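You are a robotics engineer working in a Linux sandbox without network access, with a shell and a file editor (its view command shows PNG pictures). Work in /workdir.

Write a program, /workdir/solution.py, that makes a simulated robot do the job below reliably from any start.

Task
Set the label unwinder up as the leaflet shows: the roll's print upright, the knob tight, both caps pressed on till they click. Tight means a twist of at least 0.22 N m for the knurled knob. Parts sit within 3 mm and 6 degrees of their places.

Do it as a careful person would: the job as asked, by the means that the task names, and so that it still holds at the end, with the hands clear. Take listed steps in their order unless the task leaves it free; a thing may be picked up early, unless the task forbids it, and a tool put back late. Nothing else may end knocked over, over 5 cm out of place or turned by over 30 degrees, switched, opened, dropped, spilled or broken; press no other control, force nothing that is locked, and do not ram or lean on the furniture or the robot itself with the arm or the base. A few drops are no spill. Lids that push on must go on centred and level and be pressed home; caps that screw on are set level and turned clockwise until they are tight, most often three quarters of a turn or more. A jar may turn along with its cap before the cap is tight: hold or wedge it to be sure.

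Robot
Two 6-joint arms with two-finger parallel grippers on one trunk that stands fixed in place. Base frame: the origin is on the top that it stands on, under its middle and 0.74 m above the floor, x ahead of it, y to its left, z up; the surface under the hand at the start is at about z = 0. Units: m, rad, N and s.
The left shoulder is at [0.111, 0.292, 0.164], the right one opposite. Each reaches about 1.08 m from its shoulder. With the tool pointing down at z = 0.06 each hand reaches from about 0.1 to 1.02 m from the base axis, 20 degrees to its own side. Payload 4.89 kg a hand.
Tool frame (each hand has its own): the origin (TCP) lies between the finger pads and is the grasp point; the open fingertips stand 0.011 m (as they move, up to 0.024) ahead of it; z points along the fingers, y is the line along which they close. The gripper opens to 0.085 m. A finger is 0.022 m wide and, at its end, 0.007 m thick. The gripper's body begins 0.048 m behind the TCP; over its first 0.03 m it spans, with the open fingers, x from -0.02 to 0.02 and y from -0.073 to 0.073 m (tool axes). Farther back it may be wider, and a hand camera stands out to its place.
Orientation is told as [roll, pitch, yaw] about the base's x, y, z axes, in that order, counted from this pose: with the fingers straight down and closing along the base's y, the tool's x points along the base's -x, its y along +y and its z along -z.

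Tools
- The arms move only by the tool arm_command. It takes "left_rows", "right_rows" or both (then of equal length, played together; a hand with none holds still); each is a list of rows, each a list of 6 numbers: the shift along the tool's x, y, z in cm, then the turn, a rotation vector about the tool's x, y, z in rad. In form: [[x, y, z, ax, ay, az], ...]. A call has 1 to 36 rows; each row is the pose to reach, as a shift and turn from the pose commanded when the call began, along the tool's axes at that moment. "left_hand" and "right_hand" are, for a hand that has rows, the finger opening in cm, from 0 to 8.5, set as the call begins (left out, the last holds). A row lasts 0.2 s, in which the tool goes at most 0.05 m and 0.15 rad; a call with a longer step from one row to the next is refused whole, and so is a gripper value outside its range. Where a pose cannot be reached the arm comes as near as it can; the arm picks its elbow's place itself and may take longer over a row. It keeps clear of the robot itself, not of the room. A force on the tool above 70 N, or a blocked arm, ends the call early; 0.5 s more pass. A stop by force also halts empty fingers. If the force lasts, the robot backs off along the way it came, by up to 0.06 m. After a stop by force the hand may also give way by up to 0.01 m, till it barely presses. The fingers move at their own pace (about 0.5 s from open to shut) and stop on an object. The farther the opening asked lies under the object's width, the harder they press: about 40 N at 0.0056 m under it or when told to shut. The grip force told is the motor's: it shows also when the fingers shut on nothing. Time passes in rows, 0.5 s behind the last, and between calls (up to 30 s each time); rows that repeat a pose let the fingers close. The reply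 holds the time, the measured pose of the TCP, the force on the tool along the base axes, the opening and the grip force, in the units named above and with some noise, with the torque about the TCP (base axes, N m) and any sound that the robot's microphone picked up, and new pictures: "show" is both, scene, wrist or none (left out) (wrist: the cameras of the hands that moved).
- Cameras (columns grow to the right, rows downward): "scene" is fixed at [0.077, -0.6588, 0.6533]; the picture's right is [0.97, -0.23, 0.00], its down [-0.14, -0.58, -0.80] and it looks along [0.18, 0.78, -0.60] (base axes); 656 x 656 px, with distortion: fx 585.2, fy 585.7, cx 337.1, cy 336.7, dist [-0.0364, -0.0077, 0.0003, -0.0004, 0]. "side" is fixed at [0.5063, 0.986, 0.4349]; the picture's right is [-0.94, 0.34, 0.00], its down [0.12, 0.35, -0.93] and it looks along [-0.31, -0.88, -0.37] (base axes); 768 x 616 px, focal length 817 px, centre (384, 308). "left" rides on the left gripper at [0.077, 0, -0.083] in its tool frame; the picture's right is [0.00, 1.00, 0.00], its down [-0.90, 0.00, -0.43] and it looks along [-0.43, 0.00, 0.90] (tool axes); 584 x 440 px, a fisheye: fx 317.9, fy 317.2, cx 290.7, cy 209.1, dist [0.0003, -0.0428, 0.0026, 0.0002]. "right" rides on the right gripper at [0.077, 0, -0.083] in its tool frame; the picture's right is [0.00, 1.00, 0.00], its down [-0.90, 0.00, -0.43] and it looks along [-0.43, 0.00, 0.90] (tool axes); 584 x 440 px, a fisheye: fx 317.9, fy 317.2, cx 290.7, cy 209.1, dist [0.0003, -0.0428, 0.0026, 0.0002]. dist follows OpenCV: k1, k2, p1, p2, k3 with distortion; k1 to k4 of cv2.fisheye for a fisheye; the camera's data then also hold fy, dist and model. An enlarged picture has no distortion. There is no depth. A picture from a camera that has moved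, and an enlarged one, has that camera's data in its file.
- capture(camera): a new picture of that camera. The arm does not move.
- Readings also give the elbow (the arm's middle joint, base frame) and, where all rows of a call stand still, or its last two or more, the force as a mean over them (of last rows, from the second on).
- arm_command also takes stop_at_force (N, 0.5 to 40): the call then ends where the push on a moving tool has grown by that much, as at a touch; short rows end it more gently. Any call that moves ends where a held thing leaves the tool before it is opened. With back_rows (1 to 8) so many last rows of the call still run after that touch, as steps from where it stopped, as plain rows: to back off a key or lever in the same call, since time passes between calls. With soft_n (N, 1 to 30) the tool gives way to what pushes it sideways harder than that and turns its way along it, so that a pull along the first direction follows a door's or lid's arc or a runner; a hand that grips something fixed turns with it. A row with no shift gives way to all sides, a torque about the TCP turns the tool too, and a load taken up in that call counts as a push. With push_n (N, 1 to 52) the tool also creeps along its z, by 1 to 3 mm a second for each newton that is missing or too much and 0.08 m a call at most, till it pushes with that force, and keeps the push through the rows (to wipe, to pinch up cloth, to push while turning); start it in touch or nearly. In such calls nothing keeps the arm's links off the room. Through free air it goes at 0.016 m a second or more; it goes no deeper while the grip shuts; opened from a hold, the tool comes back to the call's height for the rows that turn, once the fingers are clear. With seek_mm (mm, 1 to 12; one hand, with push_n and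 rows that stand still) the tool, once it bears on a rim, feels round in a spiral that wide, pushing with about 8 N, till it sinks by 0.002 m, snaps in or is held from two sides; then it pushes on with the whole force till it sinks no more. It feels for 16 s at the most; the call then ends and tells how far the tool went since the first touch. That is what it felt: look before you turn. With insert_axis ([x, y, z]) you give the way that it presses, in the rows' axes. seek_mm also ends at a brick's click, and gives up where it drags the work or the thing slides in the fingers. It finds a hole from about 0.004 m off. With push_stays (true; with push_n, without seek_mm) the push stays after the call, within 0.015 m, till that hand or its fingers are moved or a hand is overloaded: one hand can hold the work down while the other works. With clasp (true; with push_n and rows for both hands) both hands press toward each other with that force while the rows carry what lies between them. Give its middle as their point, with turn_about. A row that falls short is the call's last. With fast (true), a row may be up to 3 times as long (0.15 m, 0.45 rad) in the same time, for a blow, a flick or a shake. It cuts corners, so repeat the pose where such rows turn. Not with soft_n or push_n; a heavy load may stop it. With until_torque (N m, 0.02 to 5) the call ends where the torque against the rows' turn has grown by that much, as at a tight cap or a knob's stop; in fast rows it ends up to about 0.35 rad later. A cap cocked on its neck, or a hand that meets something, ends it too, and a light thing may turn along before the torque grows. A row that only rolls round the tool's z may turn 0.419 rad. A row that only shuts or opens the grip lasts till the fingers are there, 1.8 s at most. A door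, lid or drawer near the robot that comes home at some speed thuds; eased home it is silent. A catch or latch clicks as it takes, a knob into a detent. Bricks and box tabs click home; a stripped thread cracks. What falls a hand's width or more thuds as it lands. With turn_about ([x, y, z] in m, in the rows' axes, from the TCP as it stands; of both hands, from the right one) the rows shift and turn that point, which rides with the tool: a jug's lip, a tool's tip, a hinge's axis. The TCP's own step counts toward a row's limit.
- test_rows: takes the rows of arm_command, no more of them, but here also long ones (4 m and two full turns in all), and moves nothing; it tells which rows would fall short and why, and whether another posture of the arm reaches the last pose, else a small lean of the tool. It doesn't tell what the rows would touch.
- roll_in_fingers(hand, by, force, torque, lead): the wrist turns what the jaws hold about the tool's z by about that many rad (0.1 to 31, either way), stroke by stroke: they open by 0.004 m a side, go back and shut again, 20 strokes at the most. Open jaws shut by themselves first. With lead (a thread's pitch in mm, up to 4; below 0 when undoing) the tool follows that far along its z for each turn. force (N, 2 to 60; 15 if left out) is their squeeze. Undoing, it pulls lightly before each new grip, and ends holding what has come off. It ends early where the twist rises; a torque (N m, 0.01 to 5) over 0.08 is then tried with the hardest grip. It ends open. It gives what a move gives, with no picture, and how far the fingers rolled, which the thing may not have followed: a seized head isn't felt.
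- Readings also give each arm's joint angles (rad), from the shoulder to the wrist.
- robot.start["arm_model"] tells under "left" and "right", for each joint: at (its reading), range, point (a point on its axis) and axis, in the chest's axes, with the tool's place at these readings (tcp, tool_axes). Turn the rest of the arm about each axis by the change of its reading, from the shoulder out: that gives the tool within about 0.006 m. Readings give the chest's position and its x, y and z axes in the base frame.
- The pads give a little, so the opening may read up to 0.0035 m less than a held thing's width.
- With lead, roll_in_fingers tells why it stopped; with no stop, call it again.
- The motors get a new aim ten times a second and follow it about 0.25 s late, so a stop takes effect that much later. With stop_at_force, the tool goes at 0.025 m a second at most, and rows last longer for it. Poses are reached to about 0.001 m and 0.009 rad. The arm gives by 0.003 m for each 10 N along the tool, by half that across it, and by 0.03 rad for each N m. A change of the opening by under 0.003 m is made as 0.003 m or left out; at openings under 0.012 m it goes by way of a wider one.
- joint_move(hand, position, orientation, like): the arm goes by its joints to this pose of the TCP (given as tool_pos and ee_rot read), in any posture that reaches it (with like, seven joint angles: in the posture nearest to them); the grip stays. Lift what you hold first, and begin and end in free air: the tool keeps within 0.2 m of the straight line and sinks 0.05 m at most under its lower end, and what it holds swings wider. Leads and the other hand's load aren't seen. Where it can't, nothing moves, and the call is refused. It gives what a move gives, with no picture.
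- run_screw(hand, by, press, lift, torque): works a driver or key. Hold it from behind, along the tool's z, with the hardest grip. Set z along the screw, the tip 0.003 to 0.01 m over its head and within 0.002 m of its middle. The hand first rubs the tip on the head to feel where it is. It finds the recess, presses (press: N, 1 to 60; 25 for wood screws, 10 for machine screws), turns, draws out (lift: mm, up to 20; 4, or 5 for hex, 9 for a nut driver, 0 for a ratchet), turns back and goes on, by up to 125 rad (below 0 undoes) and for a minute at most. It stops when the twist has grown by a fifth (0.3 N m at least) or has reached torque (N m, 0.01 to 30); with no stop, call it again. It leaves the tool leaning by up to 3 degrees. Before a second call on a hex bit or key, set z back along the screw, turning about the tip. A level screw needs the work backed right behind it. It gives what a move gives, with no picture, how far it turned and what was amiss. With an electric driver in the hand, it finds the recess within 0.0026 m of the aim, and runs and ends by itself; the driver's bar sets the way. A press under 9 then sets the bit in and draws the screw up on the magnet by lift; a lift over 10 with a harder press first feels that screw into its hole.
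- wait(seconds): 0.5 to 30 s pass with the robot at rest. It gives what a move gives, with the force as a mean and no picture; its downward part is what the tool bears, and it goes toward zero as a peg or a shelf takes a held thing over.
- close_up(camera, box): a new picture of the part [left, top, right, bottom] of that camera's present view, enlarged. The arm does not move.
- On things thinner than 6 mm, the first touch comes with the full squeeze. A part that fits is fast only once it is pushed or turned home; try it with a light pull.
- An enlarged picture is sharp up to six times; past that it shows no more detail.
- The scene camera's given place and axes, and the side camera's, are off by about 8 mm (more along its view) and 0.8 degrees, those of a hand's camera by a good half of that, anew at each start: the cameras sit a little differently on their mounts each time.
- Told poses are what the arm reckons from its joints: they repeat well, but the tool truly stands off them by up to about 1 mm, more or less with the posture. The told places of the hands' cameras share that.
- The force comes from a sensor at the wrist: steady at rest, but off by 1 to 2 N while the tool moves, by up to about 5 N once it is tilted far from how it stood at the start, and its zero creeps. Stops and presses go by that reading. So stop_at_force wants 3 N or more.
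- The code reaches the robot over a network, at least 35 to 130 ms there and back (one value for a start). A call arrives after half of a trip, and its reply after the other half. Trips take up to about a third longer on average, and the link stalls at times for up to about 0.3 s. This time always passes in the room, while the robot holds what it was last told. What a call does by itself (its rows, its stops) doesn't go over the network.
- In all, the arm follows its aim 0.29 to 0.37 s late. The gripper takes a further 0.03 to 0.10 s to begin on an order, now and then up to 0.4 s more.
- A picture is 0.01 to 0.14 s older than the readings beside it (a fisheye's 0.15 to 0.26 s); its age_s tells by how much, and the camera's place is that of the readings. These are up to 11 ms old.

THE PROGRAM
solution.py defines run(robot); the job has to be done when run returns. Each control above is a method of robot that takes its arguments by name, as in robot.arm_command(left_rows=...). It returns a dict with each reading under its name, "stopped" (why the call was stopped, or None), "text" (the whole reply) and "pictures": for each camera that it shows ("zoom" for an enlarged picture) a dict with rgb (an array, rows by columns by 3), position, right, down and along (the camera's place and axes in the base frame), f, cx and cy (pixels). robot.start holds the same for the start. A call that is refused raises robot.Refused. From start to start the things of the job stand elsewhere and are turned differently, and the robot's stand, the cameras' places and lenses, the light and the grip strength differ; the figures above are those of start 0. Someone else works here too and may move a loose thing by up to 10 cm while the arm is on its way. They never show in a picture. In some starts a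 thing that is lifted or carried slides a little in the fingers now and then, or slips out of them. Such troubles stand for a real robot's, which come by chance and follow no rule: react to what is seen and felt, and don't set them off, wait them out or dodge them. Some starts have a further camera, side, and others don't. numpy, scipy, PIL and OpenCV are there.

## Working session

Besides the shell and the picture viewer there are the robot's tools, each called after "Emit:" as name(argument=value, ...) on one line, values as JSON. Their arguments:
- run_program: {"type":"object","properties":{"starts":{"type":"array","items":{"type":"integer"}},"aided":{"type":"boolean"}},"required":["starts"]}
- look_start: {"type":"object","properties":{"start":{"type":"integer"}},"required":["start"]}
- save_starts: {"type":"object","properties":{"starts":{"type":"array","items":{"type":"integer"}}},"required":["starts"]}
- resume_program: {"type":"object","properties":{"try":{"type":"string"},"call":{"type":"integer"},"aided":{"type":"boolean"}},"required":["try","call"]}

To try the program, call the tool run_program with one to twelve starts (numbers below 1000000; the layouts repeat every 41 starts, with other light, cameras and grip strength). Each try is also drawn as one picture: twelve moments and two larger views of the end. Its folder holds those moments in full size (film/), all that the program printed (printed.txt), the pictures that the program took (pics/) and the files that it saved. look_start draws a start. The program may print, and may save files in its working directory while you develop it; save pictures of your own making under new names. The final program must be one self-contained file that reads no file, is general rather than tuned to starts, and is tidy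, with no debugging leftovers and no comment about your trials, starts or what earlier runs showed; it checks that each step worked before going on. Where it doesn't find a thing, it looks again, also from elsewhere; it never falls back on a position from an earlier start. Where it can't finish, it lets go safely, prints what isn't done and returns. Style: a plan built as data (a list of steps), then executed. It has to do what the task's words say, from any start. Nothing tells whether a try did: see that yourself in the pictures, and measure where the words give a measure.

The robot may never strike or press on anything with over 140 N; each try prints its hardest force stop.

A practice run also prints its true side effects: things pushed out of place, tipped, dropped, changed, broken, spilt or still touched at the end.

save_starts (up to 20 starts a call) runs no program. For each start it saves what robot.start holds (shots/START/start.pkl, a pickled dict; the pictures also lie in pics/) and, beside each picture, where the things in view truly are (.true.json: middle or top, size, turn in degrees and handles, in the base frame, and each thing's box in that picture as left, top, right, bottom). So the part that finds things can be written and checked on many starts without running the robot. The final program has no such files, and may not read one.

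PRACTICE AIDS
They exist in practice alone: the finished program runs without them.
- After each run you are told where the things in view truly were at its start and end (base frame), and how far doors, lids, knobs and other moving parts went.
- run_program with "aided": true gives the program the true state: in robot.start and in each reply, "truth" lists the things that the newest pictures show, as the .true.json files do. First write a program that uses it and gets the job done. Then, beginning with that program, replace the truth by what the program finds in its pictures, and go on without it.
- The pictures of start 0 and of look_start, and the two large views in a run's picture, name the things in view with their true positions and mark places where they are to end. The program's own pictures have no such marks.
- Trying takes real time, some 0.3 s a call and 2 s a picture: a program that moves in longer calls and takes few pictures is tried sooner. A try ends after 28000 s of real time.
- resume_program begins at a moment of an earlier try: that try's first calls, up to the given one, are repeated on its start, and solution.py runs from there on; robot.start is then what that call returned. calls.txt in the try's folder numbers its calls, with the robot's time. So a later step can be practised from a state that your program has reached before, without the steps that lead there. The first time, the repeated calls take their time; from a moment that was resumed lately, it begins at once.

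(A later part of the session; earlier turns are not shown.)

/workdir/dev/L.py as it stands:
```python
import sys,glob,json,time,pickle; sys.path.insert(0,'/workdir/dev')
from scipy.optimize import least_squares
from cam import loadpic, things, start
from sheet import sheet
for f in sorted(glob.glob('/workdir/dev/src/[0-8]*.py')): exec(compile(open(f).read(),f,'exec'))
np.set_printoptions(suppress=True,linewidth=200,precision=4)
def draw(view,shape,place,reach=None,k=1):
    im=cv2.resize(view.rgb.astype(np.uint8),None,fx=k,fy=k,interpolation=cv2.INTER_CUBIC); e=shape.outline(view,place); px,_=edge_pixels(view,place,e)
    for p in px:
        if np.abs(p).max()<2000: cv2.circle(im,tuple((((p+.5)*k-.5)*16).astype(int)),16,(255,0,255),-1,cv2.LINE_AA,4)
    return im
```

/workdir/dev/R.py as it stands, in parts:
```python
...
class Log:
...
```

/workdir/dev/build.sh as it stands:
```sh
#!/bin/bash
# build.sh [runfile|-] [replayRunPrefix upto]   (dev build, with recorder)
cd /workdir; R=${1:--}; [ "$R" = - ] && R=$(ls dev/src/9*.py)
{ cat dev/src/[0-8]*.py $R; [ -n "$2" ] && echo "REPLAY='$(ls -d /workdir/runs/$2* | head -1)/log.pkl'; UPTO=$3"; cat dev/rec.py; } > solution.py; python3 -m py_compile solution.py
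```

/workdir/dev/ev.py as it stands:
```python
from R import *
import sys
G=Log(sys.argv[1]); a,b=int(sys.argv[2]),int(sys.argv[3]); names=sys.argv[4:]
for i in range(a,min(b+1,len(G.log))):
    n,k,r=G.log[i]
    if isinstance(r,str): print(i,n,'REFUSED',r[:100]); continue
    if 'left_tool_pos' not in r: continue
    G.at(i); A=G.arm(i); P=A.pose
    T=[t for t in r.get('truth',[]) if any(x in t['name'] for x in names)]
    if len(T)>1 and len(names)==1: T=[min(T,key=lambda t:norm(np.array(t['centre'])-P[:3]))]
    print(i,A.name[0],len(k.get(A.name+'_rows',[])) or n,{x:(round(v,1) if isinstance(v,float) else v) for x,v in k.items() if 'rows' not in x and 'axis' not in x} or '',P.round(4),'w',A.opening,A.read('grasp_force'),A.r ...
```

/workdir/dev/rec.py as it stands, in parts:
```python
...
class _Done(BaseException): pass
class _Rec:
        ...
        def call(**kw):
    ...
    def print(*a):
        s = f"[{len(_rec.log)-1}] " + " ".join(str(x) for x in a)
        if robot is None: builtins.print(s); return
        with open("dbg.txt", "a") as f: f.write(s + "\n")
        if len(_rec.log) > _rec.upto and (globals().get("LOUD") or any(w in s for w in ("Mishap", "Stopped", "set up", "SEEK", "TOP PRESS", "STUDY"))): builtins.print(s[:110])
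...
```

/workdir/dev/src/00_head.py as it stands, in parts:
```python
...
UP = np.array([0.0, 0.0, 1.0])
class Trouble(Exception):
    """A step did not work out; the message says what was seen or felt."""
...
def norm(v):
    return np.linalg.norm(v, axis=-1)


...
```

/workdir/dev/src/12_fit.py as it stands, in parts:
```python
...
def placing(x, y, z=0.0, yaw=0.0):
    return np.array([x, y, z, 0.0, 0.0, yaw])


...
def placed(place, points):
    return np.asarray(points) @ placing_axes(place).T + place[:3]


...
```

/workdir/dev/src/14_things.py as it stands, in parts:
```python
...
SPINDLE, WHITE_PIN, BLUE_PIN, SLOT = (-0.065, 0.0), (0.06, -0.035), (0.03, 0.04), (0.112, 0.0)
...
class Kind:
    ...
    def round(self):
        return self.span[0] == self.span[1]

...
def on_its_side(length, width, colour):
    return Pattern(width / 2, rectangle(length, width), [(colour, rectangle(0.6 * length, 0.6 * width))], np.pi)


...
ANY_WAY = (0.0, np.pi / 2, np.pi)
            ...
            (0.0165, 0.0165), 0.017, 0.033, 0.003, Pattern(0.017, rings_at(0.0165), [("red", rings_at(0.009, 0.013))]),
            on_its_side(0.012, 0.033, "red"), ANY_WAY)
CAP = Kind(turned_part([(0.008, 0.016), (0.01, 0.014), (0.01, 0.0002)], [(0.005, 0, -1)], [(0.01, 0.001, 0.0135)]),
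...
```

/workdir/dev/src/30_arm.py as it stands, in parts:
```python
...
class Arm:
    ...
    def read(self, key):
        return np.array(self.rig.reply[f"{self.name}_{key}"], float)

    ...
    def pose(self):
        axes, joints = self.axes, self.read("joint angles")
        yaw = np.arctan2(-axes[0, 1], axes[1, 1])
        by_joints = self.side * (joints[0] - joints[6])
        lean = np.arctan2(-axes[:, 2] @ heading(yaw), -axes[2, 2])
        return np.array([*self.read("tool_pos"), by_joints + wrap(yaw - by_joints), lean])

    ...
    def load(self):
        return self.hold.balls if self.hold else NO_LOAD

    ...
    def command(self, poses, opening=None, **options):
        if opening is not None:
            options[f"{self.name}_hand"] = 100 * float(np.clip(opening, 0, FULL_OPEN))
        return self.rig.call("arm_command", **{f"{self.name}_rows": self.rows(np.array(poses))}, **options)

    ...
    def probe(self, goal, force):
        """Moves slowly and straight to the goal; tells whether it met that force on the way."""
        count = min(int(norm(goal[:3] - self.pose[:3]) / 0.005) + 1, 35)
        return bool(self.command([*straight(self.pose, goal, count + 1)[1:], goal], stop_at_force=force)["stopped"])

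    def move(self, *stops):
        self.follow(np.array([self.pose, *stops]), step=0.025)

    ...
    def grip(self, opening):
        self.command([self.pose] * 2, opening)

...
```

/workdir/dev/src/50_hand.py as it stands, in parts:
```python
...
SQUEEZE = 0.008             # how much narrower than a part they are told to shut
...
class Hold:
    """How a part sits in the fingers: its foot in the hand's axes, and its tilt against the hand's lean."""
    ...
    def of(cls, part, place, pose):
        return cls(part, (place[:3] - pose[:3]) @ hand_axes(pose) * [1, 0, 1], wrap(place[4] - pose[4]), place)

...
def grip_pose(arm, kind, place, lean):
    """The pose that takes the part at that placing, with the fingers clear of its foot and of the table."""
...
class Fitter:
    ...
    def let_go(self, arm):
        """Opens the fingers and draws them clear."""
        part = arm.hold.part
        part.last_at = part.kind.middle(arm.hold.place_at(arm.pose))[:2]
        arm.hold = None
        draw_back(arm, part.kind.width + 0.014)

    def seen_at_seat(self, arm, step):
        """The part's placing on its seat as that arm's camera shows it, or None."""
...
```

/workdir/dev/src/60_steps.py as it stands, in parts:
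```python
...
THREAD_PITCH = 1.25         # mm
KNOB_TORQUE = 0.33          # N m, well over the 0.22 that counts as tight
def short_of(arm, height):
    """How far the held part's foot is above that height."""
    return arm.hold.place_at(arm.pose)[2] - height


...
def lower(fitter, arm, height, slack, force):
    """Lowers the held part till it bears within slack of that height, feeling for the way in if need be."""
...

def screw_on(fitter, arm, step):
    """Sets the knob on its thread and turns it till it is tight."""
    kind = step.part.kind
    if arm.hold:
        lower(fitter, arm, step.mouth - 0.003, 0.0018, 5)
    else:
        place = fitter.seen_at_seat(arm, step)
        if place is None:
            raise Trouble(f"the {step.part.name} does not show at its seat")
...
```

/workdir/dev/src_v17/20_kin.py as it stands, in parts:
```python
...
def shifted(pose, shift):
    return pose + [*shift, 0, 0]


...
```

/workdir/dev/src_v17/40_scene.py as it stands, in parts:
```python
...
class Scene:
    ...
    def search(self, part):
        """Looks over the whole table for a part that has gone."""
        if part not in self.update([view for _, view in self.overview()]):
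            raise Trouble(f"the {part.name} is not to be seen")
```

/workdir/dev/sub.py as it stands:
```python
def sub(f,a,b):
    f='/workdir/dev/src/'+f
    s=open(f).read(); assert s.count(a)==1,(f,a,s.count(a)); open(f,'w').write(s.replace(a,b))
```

View /workdir/runs/025_start84/film.png

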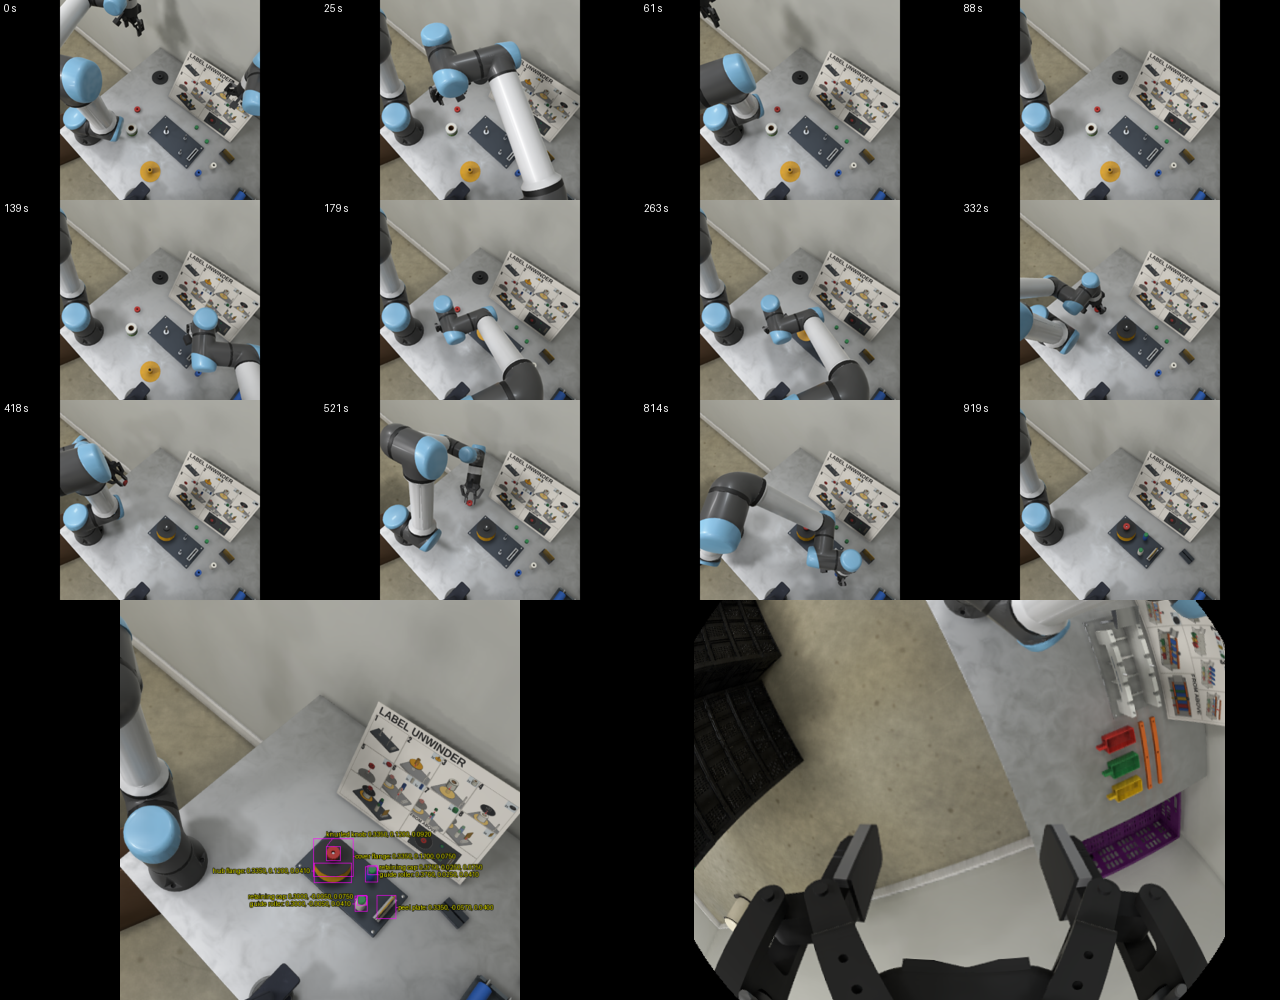

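```bash
cd /workdir/runs; for d in 025_*; do echo $d $(grep -h "twist" $d/dbg.txt | sed 's/stopped in row//; s/(left hand)//; s/(right hand)//' | cut -c1-170); done; grep -h "at seat" 025_*/dbg.txt | awk '{print $NF}' | sort -n | head -12 | tr '\n' ' '; echo; grep -h "measure" 025_*/dbg.txt | awk '{print $NF}' | sort -n | head -14 | tr '\n' ' '; echo; grep -h CAL 025_*/dbg.txt | awk '{print $4, $NF}' | tr '\n' ';'
```

```text
025_start101 [148] roll 4.014 the twist at the wrist rose to the torque asked for 1.8 [150] twist 3 : the torque grew by the amount asked; the commanded pose is now the measured one -0.019024000115998696 [-0.36 -0.28 -0.13]
025_start82 [166] roll 3.979 the twist at the wrist rose to the torque asked for 2.7 [168] twist 3 : the torque grew by the amount asked; the commanded pose is now the measured one -0.016000000000000014 [ 0.06 0.24 -0.41]
025_start83 [148] roll 3.91 the twist at the wrist rose to the torque asked for 2.2 [150] twist 4 : the torque grew by the amount asked; the commanded pose is now the measured one -0.0418800009382041 [-0.24 -0.08 -0.12]
025_start84 [314] roll 4.084 the twist at the wrist rose to the torque asked for -0.9 [316] twist 3 : the torque grew by the amount asked; the commanded pose is now the measured one -0.009980000381674015 [-0.04 0.12 -0.29]
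025_start88 [148] roll 4.032 the twist at the wrist rose to the torque asked for -1.9 [150] twist 3 : the torque grew by the amount asked; the commanded pose is now the measured one -0.018005999968999653 [ 0.16 0.01 -0.17]
025_start89 [147] roll 3.944 the twist at the wrist rose to the torque asked for -1.3 [149] twist 3 : the torque grew by the amount asked; the commanded pose is now the measured one -0.01599000002833373 [-0.11 -0.41 -0.18]
025_start95 [148] roll 3.718 the twist at the wrist rose to the torque asked for 0.1 [150] twist 3 : the torque grew by the amount asked; the commanded pose is now the measured one -0.016999999999999627 [-0.27 -0.11 -0.11]
025_start96 [183] roll 3.979 the twist at the wrist rose to the torque asked for -0.3 [185] twist 3 : the torque grew by the amount asked; the commanded pose is now the measured one -0.020595039239569735 [ 0.05 0. -0.22]
025_start98 [147] roll 4.032 the twist at the wrist rose to the torque asked for -0.6 [149] twist 3 : the torque grew by the amount asked; the commanded pose is now the measured one -0.01798799992400002 [-0.07 0.02 -0.33]
025_start99 [147] roll 3.979 the twist at the wrist rose to the torque asked for -1.2 [149] twist 3 : the torque grew by the amount asked; the commanded pose is now the measured one -0.016069997876651865 [-0.07 -0.11 -0.2 ]
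0.14 0.48 0.49 0.49 0.49 0.49 0.5 0.5 0.51 0.51 0.51 0.51 
-0.41] -0.33] -0.29] -0.22] -0.18] -0.17] -0.13] -0.12] -0.11] ] one one. one. one. 
4 0.57;4 0.69;4 0.65;4 0.58;4 0.69;4 0.62;4 0.75;4 0.74;4 0.74;4 0.69;4 0.7;4 0.58;4 0.65;4 0.59;4 0.73;4 0.67;4 0.72;4 0.71;4 0.71;4 0.73;
```

```bash
cd /workdir/dev; for s in 82 88; do grep -n -A14 "^\[[0-9]*\] knob" /workdir/runs/025_start$s/dbg.txt | cut -c1-130; done; python3 ev.py 025_start82 162 170 knob | cut -c1-230;  python3 ev.py 025_start88 144 152 knob | cut -c1-230; python3 - <<'E'
from R import *
G=Log('025_start82'); print(G.log[166][2]['text'][-700:])
E
grep -h "\] *measure" /workdir/runs/025_*/dbg.txt | awk '{print $NF}' | sort -n | head -14 | tr '\n' ' '; grep -h "at seat" /workdir/runs/025_*/dbg.txt | awk '{print $NF, $0}' | sort -n | head -2
```

```text
28:[131] knob right [ 0.2964  0.4549  0.0272  1.0472 -0.15  ] [0.     0.     1.0472] stages 1
29-[133]    measure [0.2972 0.4577 1.0472] 0.71
30-[136]    measure [0.2974 0.4583 1.0472] 0.62
31-[137]    closed 0.0335 40.3
32-[138]    measure [0.2968 0.4579 1.0504] 0.69
33-[143]    hold [ 0.8  0.  -0.1] -0.1 0.6 [0.75 0.76 0.77] 
34-[145]    set down [0.3    0.3542 0.     0.     0.     1.0472] 0.0
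35:[150] knob right [0.3    0.3542 0.0258 1.0472 0.    ] [0.     0.     1.0472] stages 0
36-[152]    measure [0.3001 0.3547 1.0472] 0.7
37-[155]    measure [0.2999 0.3549 1.0472] 0.67
38-[156]    closed 0.0335 40.2
39-[157]    measure [0.3    0.3549 1.051 ] 0.68
40-[161]    hold [ 0.3  0.  -0. ] 0.6 0.4 [0.73 0.68 0.74] 
41-[163]    lower True 0.5 None
42-[164]    roll 18.326 None 5.2
43-[165]    roll 15.708 None 3.5
44-[166]    roll 3.979 the twist at the wrist rose to the torque asked for 2.7
45-[168]    twist stopped in row 3 (right hand): the torque grew by the amount asked; the commanded pose is now the measured one -
46-[171]    at seat [ -0.5  -0.6   2.1  -9.3 -19.2   0. ] 0.7
47-[174] white roller right [0.4785 0.0782 0.0434 0.5236 0.    ] [0.     0.     0.5236] stages 0
48-[176]    measure [0.4784 0.0792 0.5236] 0.79
49-[179]    measure [0.4784 0.0796 0.5236] 0.8
28:[132] knob right [0.3855 0.2278 0.0258 0.7854 0.    ] [0.     0.     0.7854] stages 0
29-[134]    measure [0.3889 0.2271 0.7854] 0.65
30-[137]    measure [0.3892 0.2271 0.7854] 0.64
31-[138]    closed 0.0332 20.8
32-[139]    measure [0.3894 0.2273 0.791 ] 0.64
33-[143]    hold [-0.6  0.   0.6] 0.6 0.1 [0.7  0.53 0.68] 
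34-[145]    lower True 0.2 None
35-[146]    roll 18.151 None 3.5
36-[147]    roll 15.882 None -0.2
37-[148]    roll 4.032 the twist at the wrist rose to the torque asked for -1.9
38-[150]    twist stopped in row 3 (right hand): the torque grew by the amount asked; the commanded pose is now the measured one -
39-[153]    at seat [-0.  -0.6  0.9 -2.2 -8.3  0. ] 0.7
40-[156] white roller right [0.181  0.0489 0.0434 0.     0.    ] [ 0.  0. -0.] stages 0
41-[158]    measure [0.1809 0.049  0.    ] 0.88
42-[161]    measure [0.1812 0.049  0.    ] 0.68
162 r 4  [ 0.3352  0.1198  0.128   0.791  -0.003 ] w 0.0335 39.6 [0.  0.4 0.4]   ([0.335, 0.12, 0.111], 1)
163 r 5 {'stop_at_force': 5} [ 0.3349  0.1198  0.117   0.791  -0.003 ] w 0.0333 40.1 [-0.2  0.2  1.1] the force on the tool changed by as   ([0.335, 0.12, 0.1], 0)
164 r roll_in_fingers {'hand': 'right', 'by': 28, 'force': 20, 'torque': 0.3, 'lead': 1.2} [ 0.3346  0.1193  0.1147 -1.824   0.003 ] w 0.0491 0.0 [0.  0.4 0.1]   ([0.335, 0.12, 0.096], 0)
165 r roll_in_fingers {'hand': 'right', 'by': 28, 'force': 20, 'torque': 0.3, 'lead': 1.2} [ 0.3349  0.1194  0.113  -1.831  -0.012 ] w 0.0499 0.0 [-0.2  0.1  0.2]   ([0.335, 0.12, 0.093], 0)
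166 r roll_in_fingers {'hand': 'right', 'by': 28, 'force': 20, 'torque': 0.3, 'lead': 1.2} [0.3349 0.1202 0.1122 1.326  0.007 ] w 0.0489 0.0 [-0.3 -0.1  0. ] the twist at the wrist rose to the t  ([0.335, 0.12, 0.092], 0)
167 r 2 {'right_hand': 2.5} [0.3349 0.1202 0.1123 1.325  0.007 ] w 0.0328 40.5 [1.6 0.7 0.1]   ([0.335, 0.12, 0.092], 0)
168 r 10 {'until_torque': 0.3} [0.3349 0.1202 0.1122 1.309  0.007 ] w 0.0328 40.2 [0.9 0.6 0.6] the torque grew by the amount asked;  ([0.335, 0.12, 0.092], 0)
169 r 2 {'right_hand': 4.7} [0.3349 0.1202 0.1122 1.319  0.009 ] w 0.0468 0.0 [-0.4  0.3  0.4]   ([0.335, 0.12, 0.092], 0)
170 r 6  [0.3355 0.12   0.1625 1.319  0.007 ] w 0.0468 0.1 [-0.8  0.1 -0.1]   ([0.335, 0.12, 0.092], 0)
144 r 4  [ 0.2853  0.0706  0.1283  0.782  -0.002 ] w 0.0332 20.5 [ 0.2 -0.4 -0.1]   ([0.285, 0.07, 0.111], 2)
145 r 5 {'stop_at_force': 5} [ 0.2853  0.0703  0.117   0.782  -0.002 ] w 0.0328 20.0 [0.4 0.  1. ] the force on the tool changed by as   ([0.285, 0.07, 0.1], 0)
146 r roll_in_fingers {'hand': 'right', 'by': 28, 'force': 20, 'torque': 0.3, 'lead': 1.2} [ 0.2849  0.07    0.1133 -1.6479 -0.007 ] w 0.0488 0.0 [-1.1 -0.6  0. ]   ([0.285, 0.07, 0.096], 0)
147 r roll_in_fingers {'hand': 'right', 'by': 28, 'force': 20, 'torque': 0.3, 'lead': 1.2} [ 0.285   0.0699  0.1096 -1.819  -0.002 ] w 0.0488 0.1 [-1.4 -0.3 -0.1]   ([0.285, 0.07, 0.093], 0)
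148 r roll_in_fingers {'hand': 'right', 'by': 28, 'force': 20, 'torque': 0.3, 'lead': 1.2} [0.2852 0.0711 0.1079 1.269  0.002 ] w 0.0492 0.1 [-1.1 -0.2  0. ] the twist at the wrist rose to the t  ([0.285, 0.07, 0.092], 0)
149 r 2 {'right_hand': 2.5} [0.2853 0.0711 0.1081 1.271  0.005 ] w 0.0328 19.9 [-1.6  0.9 -0.6]   ([0.285, 0.07, 0.092], 0)
150 r 10 {'until_torque': 0.3} [0.2853 0.0712 0.1081 1.253  0.002 ] w 0.0332 20.4 [-1.1  0.8 -0.3] the torque grew by the amount asked;  ([0.285, 0.07, 0.092], 0)
151 r 2 {'right_hand': 4.7} [0.2853 0.0712 0.108  1.264  0.002 ] w 0.0472 0.1 [-1.1 -0.6 -0.6]   ([0.285, 0.07, 0.092], 0)
152 r 6  [0.2851 0.0709 0.1586 1.264  0.002 ] w 0.0472 0.0 [-0.4 -1.3 -0.3]   ([0.285, 0.07, 0.092], 0)
0.2, 0.05, 0.0]
left_width: 0.0853
left_grasp_force: 0.0
left_joint angles: [-2.667, -0.154, 0.0, 0.686, 0.532, 1.569, -0.67]
left_elbow: [0.1211, 0.3969, 0.584]
right_tool_pos: [0.3349, 0.1202, 0.1122]
right_ee_rot: [0.0, 0.007, 1.326]
right_contact_force: [-0.3, -0.1, 0.0]
right_mean force: [-0.41, 0.08, 0.07]
right_wrist_torque: [-0.01, -0.03, -0.01]
right_width: 0.0489
right_grasp_force: 0.0
right_joint angles: [0.878, 0.38, 0.0, 1.737, 2.11, 1.573, -0.449]
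right_elbow: [0.1561, -0.2941, 0.5589]
chest position: [0.0001, 0.0, 0.1642]
chest axes: [[1.0, 0.0, 0.0], [0.0, 1.0, 0.0], [0.0, 0.0, 1.0]]
fingers rolled: 3.979
strokes: 4
stopped: the twist at the wrist rose to the torque asked for
0.01 0.43 0.46 0.47 0.47 0.47 0.49 0.5 0.51 0.52 0.52 0.52 0.53 0.54 0.14 [236]    at seat [-1.2 -0.2 -1.5  7.   6.5  0. ] 0.14
0.48 [128]    at seat [ 0.3 -0.4  0.1  0.4 -2.8  0. ] 0.48
```

```bash
cd /workdir/dev; cat > seats.py <<'E'
import glob,re,sys,numpy as np,collections
D=collections.defaultdict(list)
for f in sorted(sum((glob.glob(f'/workdir/runs/{p}*/dbg.txt') for p in sys.argv[1:]),[])):
    part=None
    for l in open(f):
        m=re.match(r"\[\d+\] ([a-z' ]+?) (left|right) \[",l)
        if m: part=m.group(1)
        if 'at seat' in l:
            v=np.array(re.search(r'seat \[(.*)\]',l).group(1).split(),float); D[part].append((np.hypot(*v[:2]),v[2],float(l.split()[-1])))
for k,v in D.items():
    v=np.array(v); ok=v[:,2]>.3; print(k,len(v),'bad',(~ok).sum(),'xy max %.1f'%v[ok,0].max(),'z %.1f..%.1f'%(v[ok,1].min(),v[ok,1].max()),'sd %.1f'%v[ok,1].std(),'met min %.2f'%v[ok,2].min())
E
python3 seats.py 021 023 024 025
```

```text
hub flange 24 bad 0 xy max 1.1 z -0.5..0.5 sd 0.3 met min 0.46
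label roll 24 bad 0 xy max 1.7 z -0.7..0.4 sd 0.3 met min 0.70
cover flange 24 bad 0 xy max 0.9 z -0.5..0.8 sd 0.3 met min 0.45
knob 24 bad 0 xy max 1.7 z -0.2..2.6 sd 0.8 met min 0.64
white roller 24 bad 0 xy max 1.0 z -0.1..1.2 sd 0.3 met min 0.85
blue roller 24 bad 0 xy max 1.0 z -0.0..0.9 sd 0.3 met min 0.84
white roller's cap 24 bad 0 xy max 0.7 z 0.5..1.4 sd 0.3 met min 0.75
blue roller's cap 25 bad 1 xy max 0.8 z 0.4..1.3 sd 0.2 met min 0.78
peel plate 31 bad 1 xy max 2.2 z -0.0..4.7 sd 1.3 met min 0.63
```

```bash
cd /workdir/dev; python3 - <<'E'
from sub import sub
s=open('src/60_steps.py').read()
a=s.index('def screw_on'); 
s=s[:a]+'''def take_on_seat(fitter, arm, step):
    """Brings the hovering fingers round a part that is on its seat already."""
    place = fitter.seen_at_seat(arm, step)
    if place is None:
        raise Trouble(f"the {step.part.name} does not show at its seat")
    place = placing(*step.place(arm)[:2], place[2], arm.pose[3])
    if arm.probe(grip_pose(arm, step.part.kind, place, 0), 5):
        raise Trouble(f"the fingers do not get round the {step.part.name}")
    arm.hold = Hold.of(step.part, place, arm.pose)


def run_down(arm, step):
    """Rolls the knob down its thread till it binds; gives how far short of home its turns have left it."""
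    to_go = short_of(arm, step.home)
    home = shifted(arm.pose, -to_go * UP)
    for _ in range(6):
        reply = arm.rig.call("roll_in_fingers", hand=arm.name, by=28, force=20, torque=KNOB_TORQUE, lead=THREAD_PITCH)
        to_go = max(to_go - reply["fingers rolled"] / (2 * np.pi) * THREAD_PITCH / 1000, 0)
        print("   roll", reply["fingers rolled"], reply["stopped"], round(to_go * 1000, 1), round(short_of(arm, step.home) * 1000, 1))  #DBG
        arm.move(np.r_[home[:3] + to_go * UP, arm.pose[3], home[4]])
        if reply["stopped"]:
            break
    return to_go


def screw_on(fitter, arm, step):
    """Sets the knob on its thread, turns it till it is tight, and tries it with a last twist."""
    if arm.hold:
        lower(fitter, arm, step.mouth - 0.003, 0.0018, 5)
    else:
        take_on_seat(fitter, arm, step)
    to_go = run_down(arm, step)
    arm.grip(step.part.kind.width - SQUEEZE)
    before = arm.pose
    twisted = arm.command([before - [0, 0, 0, 0.02 * row, 0] for row in range(1, 11)], until_torque=0.9 * KNOB_TORQUE)
    print("   twist", twisted["stopped"], (arm.pose - before)[3], arm.read("wrist_torque"))  #DBG
    tight = "torque" in (twisted["stopped"] or "")
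    if tight and to_go > 0.004:
        arm.rig.call("roll_in_fingers", hand=arm.name, by=-28, force=20, lead=-THREAD_PITCH)
        raise Trouble(f"the {step.part.name} sat askew on its thread")
    fitter.let_go(arm)
    if not tight:
        raise Trouble(f"the {step.part.name} does not come tight")


'''
open('src/60_steps.py','w').write(s)
sub('14_things.py','''on_its_side(0.012, 0.033, "red"), ANY_WAY)''','''on_its_side(0.012, 0.033, "red"), ANY_WAY, sight_error=0.004)''')
E
cat drop_tail.py
```

```text
# ---- dev only: stage drops
DROP = {"label roll", "knob", "white roller", "blue roller", "white roller's cap", "blue roller's cap", "peel plate"}
_present = Fitter.present
_dropped = set()
def _drop_present(self, arm, step):
    name = step.part.name
    if name in DROP and name not in _dropped:
        _dropped.add(name)
        rng = np.random.default_rng(int(abs(self.scene.plate[1]) * 1e6) + len(_dropped))
        spots = self.free_spots(HUB, arm.pose[:3])[:25]
        for _ in range(40):
            spot = spots[rng.integers(len(spots))]
            lean = rng.choice([-0.7, 0.87, 1.2, 1.2]) if name != "label roll" else 1.2
            pose = arm.pose_at(spot + [0, 0, rng.uniform(0.09, 0.11) if name != "label roll" else 0.085], rng.uniform(-3, 3), lean)
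            if arm.clearance(pose, arm.opening, arm.load, alone=True)[0] < 0.01: continue
            try: arm.go(pose, floor=0.0)
            except NoWay: continue
            arm.grip(step.part.kind.width + 0.02)
            arm.rig.call("wait", seconds=1.5)
            raise Trouble(f"staged drop of {name}")
    _present(self, arm, step)
Fitter.present = _drop_present
```

```bash
cd /workdir/dev; cat > fault_tail.py <<'E'

# ---- dev only: stage faults
_faults = {"knob": 0}
_run_down, _lower = run_down, lower
def run_down(arm, step):
    _faults["knob"] += 1
    if _faults["knob"] == 1:
        arm.rig.call("roll_in_fingers", hand=arm.name, by=10, force=20, torque=KNOB_TORQUE, lead=THREAD_PITCH)
        raise Trouble("staged: stop half way")
    left = _run_down(arm, step)
    return 0.005 if _faults["knob"] == 2 else left
def lower(fitter, arm, height, slack, force):
    name = arm.hold.part.name
    if name == "white roller's cap":
        return _lower(fitter, arm, height, 0.008, 3)
    if name == "peel plate":
        raise Trouble("staged: peel plate does not go on")
    if name == "white roller" and "roller" not in _faults:
        _faults["roller"] = 1
        arm.probe(shifted(arm.pose, -0.03 * UP), 5)
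        raise Trouble("staged: half way down")
    return _lower(fitter, arm, height, slack, force)
ATTEMPTS = 4
E
cat src/90_run.py fault_tail.py > exp_fault.py; ./build.sh dev/exp_fault.py
```

```text
(no output)
```

Emit:
run_program(starts=[102,103], aided=true)

```text
start 102: the program ran to its end; ended at 869 s after 351 calls; force stops 0; side effects: none; picture: runs/026_start102/film.png
truly, at the start (base frame, m): hub flange middle [0.149, 0.16, 0.025], turned -156.0 degrees; basil label roll middle [0.187, -0.022, 0.023], turned -33.0 degrees; cover flange middle [0.385, 0.299, 0.009], turned 178.0 degrees; guide roller middle [0.464, -0.055, 0.025], turned 79.0 degrees; guide roller middle [0.179, -0.239, 0.025], turned 153.0 degrees; peel plate middle [0.36, -0.219, 0.036], turned -126.0 degrees; knurled knob middle [0.335, 0.482, 0.009], turned -83.0 degrees; retaining cap middle [0.445, -0.253, 0.008], turned 161.0 degrees; retaining cap middle [0.267, -0.122, 0.008], turned 142.0 degrees; leaflet middle [0.627, 0.063, 0.133], turned -91.0 degrees; plate stand middle [0.36, -0.219, 0.008], turned -126.0 degrees
truly, at the end (base frame, m): hub flange middle [0.335, 0.12, 0.041], turned -171.0 degrees; basil label roll middle [0.334, 0.121, 0.042], turned -32.0 degrees; cover flange middle [0.335, 0.121, 0.075], turned 178.0 degrees; guide roller middle [0.375, 0.025, 0.041], turned 64.0 degrees; guide roller middle [0.3, -0.005, 0.041], turned 118.0 degrees; peel plate middle [0.36, -0.219, 0.036], turned -125.0 degrees; knurled knob middle [0.335, 0.12, 0.092], turned -168.0 degrees; retaining cap middle [0.375, 0.025, 0.075], turned 176.0 degrees; retaining cap middle [0.3, -0.005, 0.075], turned -173.0 degrees
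[150] Mishap: staged: stop half way.
[165] Mishap: the knob sat askew on its thread.
[196] Mishap: staged: half way down.
[229]    STUDY white roller 4 [ 0.2099 -0.0038  0.0256] [ 0.0018 -0.0015  0.0125] 0.77
[323] Mishap: staged: peel plate does not go on.
[328] Mishap: staged: peel plate does not go on.
[333] Mishap: staged: peel plate does not go on.
[338] Mishap: staged: peel plate does not go on.
[347] Stopped: the peel plate could not be fitted. Not done: peel plate.

start 103: the program ran to its end; ended at 854 s after 351 calls; force stops 0; side effects: none; picture: runs/026_start103/film.png
truly, at the start (base frame, m): hub flange middle [0.269, 0.227, 0.025], turned -81.0 degrees; basil label roll middle [0.373, 0.342, 0.023], turned 15.0 degrees; cover flange middle [0.42, 0.216, 0.009], turned -156.0 degrees; guide roller middle [0.222, -0.259, 0.025], turned -118.0 degrees; guide roller middle [0.31, -0.202, 0.025], turned 39.0 degrees; peel plate middle [0.358, -0.289, 0.036], turned -69.0 degrees; knurled knob middle [0.153, -0.004, 0.009], turned 5.0 degrees; retaining cap middle [0.205, -0.005, 0.008], turned 145.0 degrees; retaining cap middle [0.466, 0.084, 0.008], turned -85.0 degrees; leaflet middle [0.617, 0.017, 0.133], turned -92.0 degrees; plate stand middle [0.358, -0.289, 0.008], turned -69.0 degrees; thick roller middle [0.31, -0.392, 0.03], turned -90.0 degrees
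truly, at the end (base frame, m): hub flange middle [0.335, 0.07, 0.041], turned -82.0 degrees; basil label roll middle [0.334, 0.071, 0.042], turned 15.0 degrees; cover flange middle [0.335, 0.07, 0.075], turned -155.0 degrees; guide roller middle [0.375, -0.025, 0.041], turned -102.0 degrees; guide roller middle [0.3, -0.055, 0.041], turned 142.0 degrees; peel plate middle [0.358, -0.289, 0.036], turned -69.0 degrees; knurled knob middle [0.335, 0.07, 0.092], turned 176.0 degrees; retaining cap middle [0.3, -0.055, 0.075], turned 146.0 degrees; retaining cap middle [0.375, -0.025, 0.075], turned -85.0 degrees
[147] Mishap: staged: stop half way.
[162] Mishap: the knob sat askew on its thread.
[194] Mishap: staged: half way down.
[227]    STUDY white roller 4 [ 0.2086 -0.0847  0.0257] [-0.001   0.0016  0.0155] 0.9
[323] Mishap: staged: peel plate does not go on.
[328] Mishap: staged: peel plate does not go on.
[333] Mishap: staged: peel plate does not go on.
[338] Mishap: staged: peel plate does not go on.
[347] Stopped: the peel plate could not be fitted. Not done: peel plate.
```

```bash
cd /workdir/runs; sed -n '/^\[[0-9]*\] knob/,/blue roller (left|right)/p' 026_start102/dbg.txt | grep -v "measure\|traces" | cut -c1-150 | head -70
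```

```text
[136] knob left [0.333  0.4815 0.0258 0.5236 0.    ] [0.     0.     0.5236] stages 0
[142]    closed 0.0335 23.0
[147]    hold [ 0.1  0.  -0.2] 0.0 0.1 [0.66 0.72 0.7 ] 
[149]    lower True 0.1 None
[150] Mishap: staged: stop half way.
[155] knob left [ 0.3343  0.1204  0.1098 -0.5236  0.    ] [ 0.      0.     -0.5236] stages 0
[156]    at seat [ -0.6   0.4   6.8 -15.8  19.2   0. ] 0.64
[157]    at seat [ -0.6   0.4   6.6 -12.7  21.4   0. ] 0.65
[159]    roll 18.326 None 3.0 1.9
[161]    roll 9.791 the twist at the wrist rose to the torque asked for 1.0 0.8
[165] Mishap: the knob sat askew on its thread.
[170] knob left [0.3343 0.1204 0.1098 0.2618 0.    ] [0.     0.     0.2618] stages 0
[171]    at seat [ -0.8  -0.2   4.  -25.6  10.9   0. ] 0.76
[172]    at seat [ -0.8  -0.2   4.  -25.6  10.4   0. ] 0.76
[174]    roll 14.905 the twist at the wrist rose to the torque asked for 1.0 0.9
[180]    at seat [ 0.3  0.7  1.1 -2.4 16.8  0. ] 0.65
[183] white roller left [ 0.1785 -0.237   0.0434 -1.0472  0.    ] [ 0.      0.     -1.0472] stages 0
[189]    closed 0.026 24.1
[194]    hold [-0.1 -0.  -0.2] 0.1 0.2 [0.79 0.71 0.83] 
[196] Mishap: staged: half way down.
[201]    hold [-0.2  0.   0.2] 0.0 0.1 [0.79 0.83 0.87] 
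[203]    set down [ 0.21   -0.0042  0.      0.      0.      5.4978] -0.0002999999999999947
[229]    STUDY white roller 4 [ 0.2099 -0.0038  0.0256] [ 0.0018 -0.0015  0.0125] 0.77
[232] white roller left [ 0.2099 -0.0038  0.0434 -0.9414  0.    ] [ 0.      0.     -0.9414] stages 0
[237]    closed 0.0252 23.4
[242]    hold [ 0.4  0.  -0.5] 0.0 0.1 [0.84 0.76 0.82] 
[244]    lower True -0.3 None
[247]    at seat [ 0.1  0.1  0.5 -1.6  2.9  0. ] 0.92
[250] blue roller left [ 0.4635 -0.0552  0.0434 -0.5236  0.    ] [ 0.      0.     -0.5236] stages 0
[256]    closed 0.0252 22.6
[261]    hold [-0.2  0.  -0.2] 0.1 0.3 [0.86 0.81 0.88] 
[263]    lower True -0.1 None
[266]    at seat [-0.3  0.1  0.5 -1.5  1.7  0. ] 0.91
[269] white roller's cap left [ 0.2655 -0.1221  0.0267 -1.5708  0.    ] [ 0.      0.     -1.5708] stages 0
[275]    closed 0.0196 24.1
[280]    hold [-0.1  0.   0.1] -0.0 0.0 [0.95 0.94 0.98] 
[282]    lower True 0.2 snap
[285]    at seat [ 0.4  0.   0.7 -0.6  2.2  0. ] 0.9
[288] blue roller's cap left [ 0.4405 -0.2381  0.0267 -0.7854  0.    ] [ 0.      0.     -0.7854] stages 0
[292] blue roller's cap left [ 0.4446 -0.2522  0.0267 -0.7854  0.    ] [ 0.      0.     -0.7854] stages 0
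[298]    closed 0.02 23.7
[303]    hold [0.2 0.  0.2] -0.1 0.3 [0.95 0.8  0.99] 
[305]    lower True 0.2 snap
[308]    at seat [ 0.1 -0.   1.  -0.   0.7  0. ] 0.79
[311] peel plate left [ 0.3596 -0.2186  0.0619 -2.1816  0.    ] [ 0.      0.     -2.1816] stages 0
[317]    closed 0.0029 19.3
[322]    hold [0.  0.  0.5] -0.1 0.4 [0.89 0.28 0.74] 
[323] Mishap: staged: peel plate does not go on.
[327]    hold [-0.1  0.   0.3] -0.2 0.1 [0.89 0.55 0.76] 
[328] Mishap: staged: peel plate does not go on.
[332]    hold [0.1 0.  0.7] -0.3 0.5 [0.89 0.33 0.67] 
[333] Mishap: staged: peel plate does not go on.
[337]    hold [0.1 0.  0.3] -0.2 0.2 [0.89 0.68 0.84] 
[338] Mishap: staged: peel plate does not go on.
[343]    hold [-0.2  0.  -0. ] -0.1 0.3 [0.89 0.67 0.84] 
[345]    set down [ 0.3589 -0.2186  0.006   0.      0.     -2.1892] -0.00020000000000000573
[347] Stopped: the peel plate could not be fitted. Not done: peel plate.
```

```bash
cd /workdir/dev; sed -n 279,284p /workdir/runs/026_start102/calls.txt | cut -c1-120; python3 - <<'E'
s=open('fault_tail.py').read()
s=s.replace('''        return _lower(fitter, arm, height, 0.008, 3)''','''        arm.probe(shifted(arm.pose, -(short_of(arm, height) - 0.004) * UP), 3); print("   SEEK staged", short_of(arm, height), arm.rig.sounds); return''')
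s=s.replace('''    if name == "peel plate":
        raise Trouble("staged: peel plate does not go on")
''','''    if name == "blue roller's cap":
        raise _Done()
''')
open('fault_tail2.py','w').write(s)
E
cat src/90_run.py fault_tail2.py > exp_fault.py; ./build.sh dev/exp_fault.py 026_start102 281
```

```text
279 764.5 s arm_command
280 764.6 s close_up
281 766.4 s arm_command
282 768.0 s arm_command
283 769.2 s arm_command
284 771.1 s arm_command
```

Emit:
resume_program(try="026_start102", call=281, aided=true)

```text
start 102: the program ran to its end; ended at 835 s after 28 calls; force stops 0; side effects: reel cap is still touched; picture: runs/027_start102/film.png
truly, at the start (base frame, m): hub flange middle [0.149, 0.16, 0.025], turned -156.0 degrees; basil label roll middle [0.187, -0.022, 0.023], turned -33.0 degrees; cover flange middle [0.385, 0.299, 0.009], turned 178.0 degrees; guide roller middle [0.464, -0.055, 0.025], turned 79.0 degrees; guide roller middle [0.179, -0.239, 0.025], turned 153.0 degrees; peel plate middle [0.36, -0.219, 0.036], turned -126.0 degrees; knurled knob middle [0.335, 0.482, 0.009], turned -83.0 degrees; retaining cap middle [0.445, -0.253, 0.008], turned 161.0 degrees; retaining cap middle [0.267, -0.122, 0.008], turned 142.0 degrees; leaflet middle [0.627, 0.063, 0.133], turned -91.0 degrees; plate stand middle [0.36, -0.219, 0.008], turned -126.0 degrees
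truly, at the end (base frame, m): hub flange middle [0.335, 0.12, 0.041], turned -171.0 degrees; basil label roll middle [0.334, 0.121, 0.042], turned -32.0 degrees; cover flange middle [0.335, 0.121, 0.075], turned 178.0 degrees; guide roller middle [0.375, 0.025, 0.041], turned 64.0 degrees; guide roller middle [0.3, -0.005, 0.041], turned 118.0 degrees; peel plate middle [0.36, -0.219, 0.036], turned -126.0 degrees; knurled knob middle [0.335, 0.12, 0.092], turned -168.0 degrees; retaining cap middle [0.375, 0.026, 0.09], turned 176.0 degrees; retaining cap middle [0.3, -0.005, 0.075], turned -171.0 degrees; leaflet middle [0.627, 0.063, 0.133], turned -91.0 degrees; plate stand middle [0.36, -0.219, 0.008], turned -126.0 degrees; thick roller middle [0.31, -0.342, 0.03], turned -90.0 degrees; thinnest roller middle [0.31, -0.4, 0.03], turned -90.0 degrees
[282]    SEEK staged 0.004603714358189279 []
[287]    TOP PRESS 0.0001699531413059674 [0.3 0.2 2.2] ['snap']
```

```bash
cd /workdir/dev; cat > slips.py <<'E'
from R import *
import sys,os,re
for d in sorted(sum((glob.glob(f'/workdir/runs/{p}*') for p in sys.argv[1:]),[])):
    if not os.path.exists(d+'/log.pkl') or not os.path.exists(d+'/dbg.txt'): continue
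    txt=open(d+'/dbg.txt').read()
    if 'left the too' not in txt and 'no longer' not in txt: continue
    log=pickle.load(open(d+'/log.pkl','rb'))
    L=txt.splitlines(); part=None; closed=None
    pl=[np.array(re.findall(r'\[([-\d. e+]+)\]',l)[1].split(),float) for l in L if 'CAL' in l][-1]
    for l in L:
        m=re.match(r"\[\d+\] ([a-z' ]+?) (left|right) \[",l)
        if m: part,arm=m.groups()
        if ' closed ' in l: closed=int(re.match(r'\[(\d+)',l).group(1))
        if 'left the too' in l or 'no longer' in l:
            i=int(re.match(r'\[(\d+)',l).group(1))
            while isinstance(log[i][2],str) or 'left_tool_pos' not in log[i][2]: i-=1
            a,b=log[closed][2],log[i][2]
            p,q=np.array(a[arm+'_tool_pos']),np.array(b[arm+'_tool_pos'])
            seat={'white':WHITE_PIN,'blue':BLUE_PIN,'peel':SLOT}.get(part.split()[0],SPINDLE)
            s=placed(placing(pl[0],pl[1],0,pl[2]),[*seat,0])
            print(os.path.basename(d),part,'calls',i-closed,'dt %.1f'%(b['time']-a['time']),'gone %.3f'%norm(p-q),'to seat %.3f'%norm(q[:2]-s[:2]),'z %.3f'%q[2])
E
python3 slips.py 01 02
```

```text
016_start4 peel plate calls 2 dt 1.7 gone 0.081 to seat 0.143 z 0.143
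016_start4 peel plate calls 2 dt 1.8 gone 0.085 to seat 0.142 z 0.147
016_start6 blue roller's cap calls 55 dt 108.3 gone 0.238 to seat 0.066 z 0.093
017_start3 knob calls 2 dt 1.9 gone 0.086 to seat 0.355 z 0.111
017_start5 cover flange calls 2 dt 2.0 gone 0.085 to seat 0.165 z 0.113
017_start6 hub flange calls 4 dt 4.1 gone 0.146 to seat 0.098 z 0.146
017_start7 blue roller calls 2 dt 1.8 gone 0.081 to seat 0.239 z 0.125
021_start4 peel plate calls 2 dt 1.6 gone 0.081 to seat 0.143 z 0.143
021_start8 white roller calls 4 dt 4.3 gone 0.098 to seat 0.147 z 0.131
023_start5 hub flange calls 4 dt 4.4 gone 0.171 to seat 0.083 z 0.149
023_start5 hub flange calls 2 dt 1.9 gone 0.084 to seat 0.160 z 0.130
023_start5 label roll calls 5 dt 8.7 gone 0.153 to seat 0.122 z 0.128
023_start5 peel plate calls 4 dt 6.7 gone 0.147 to seat 0.037 z 0.136
024_start15 hub flange calls 2 dt 2.0 gone 0.085 to seat 0.197 z 0.131
024_start15 label roll calls 2 dt 1.9 gone 0.085 to seat 0.243 z 0.125
024_start18 knob calls 2 dt 1.7 gone 0.077 to seat 0.234 z 0.102
024_start18 peel plate calls 2 dt 2.2 gone 0.085 to seat 0.178 z 0.147
025_start84 label roll calls 4 dt 3.7 gone 0.135 to seat 0.091 z 0.138
025_start84 knob calls 4 dt 3.7 gone 0.112 to seat 0.149 z 0.120
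025_start88 blue roller's cap calls 4 dt 4.7 gone 0.227 to seat 0.013 z 0.121
025_start96 cover flange calls 2 dt 1.9 gone 0.084 to seat 0.191 z 0.113
```

```bash
cd /workdir/dev; ./build.sh
```

```text
(no output)
```

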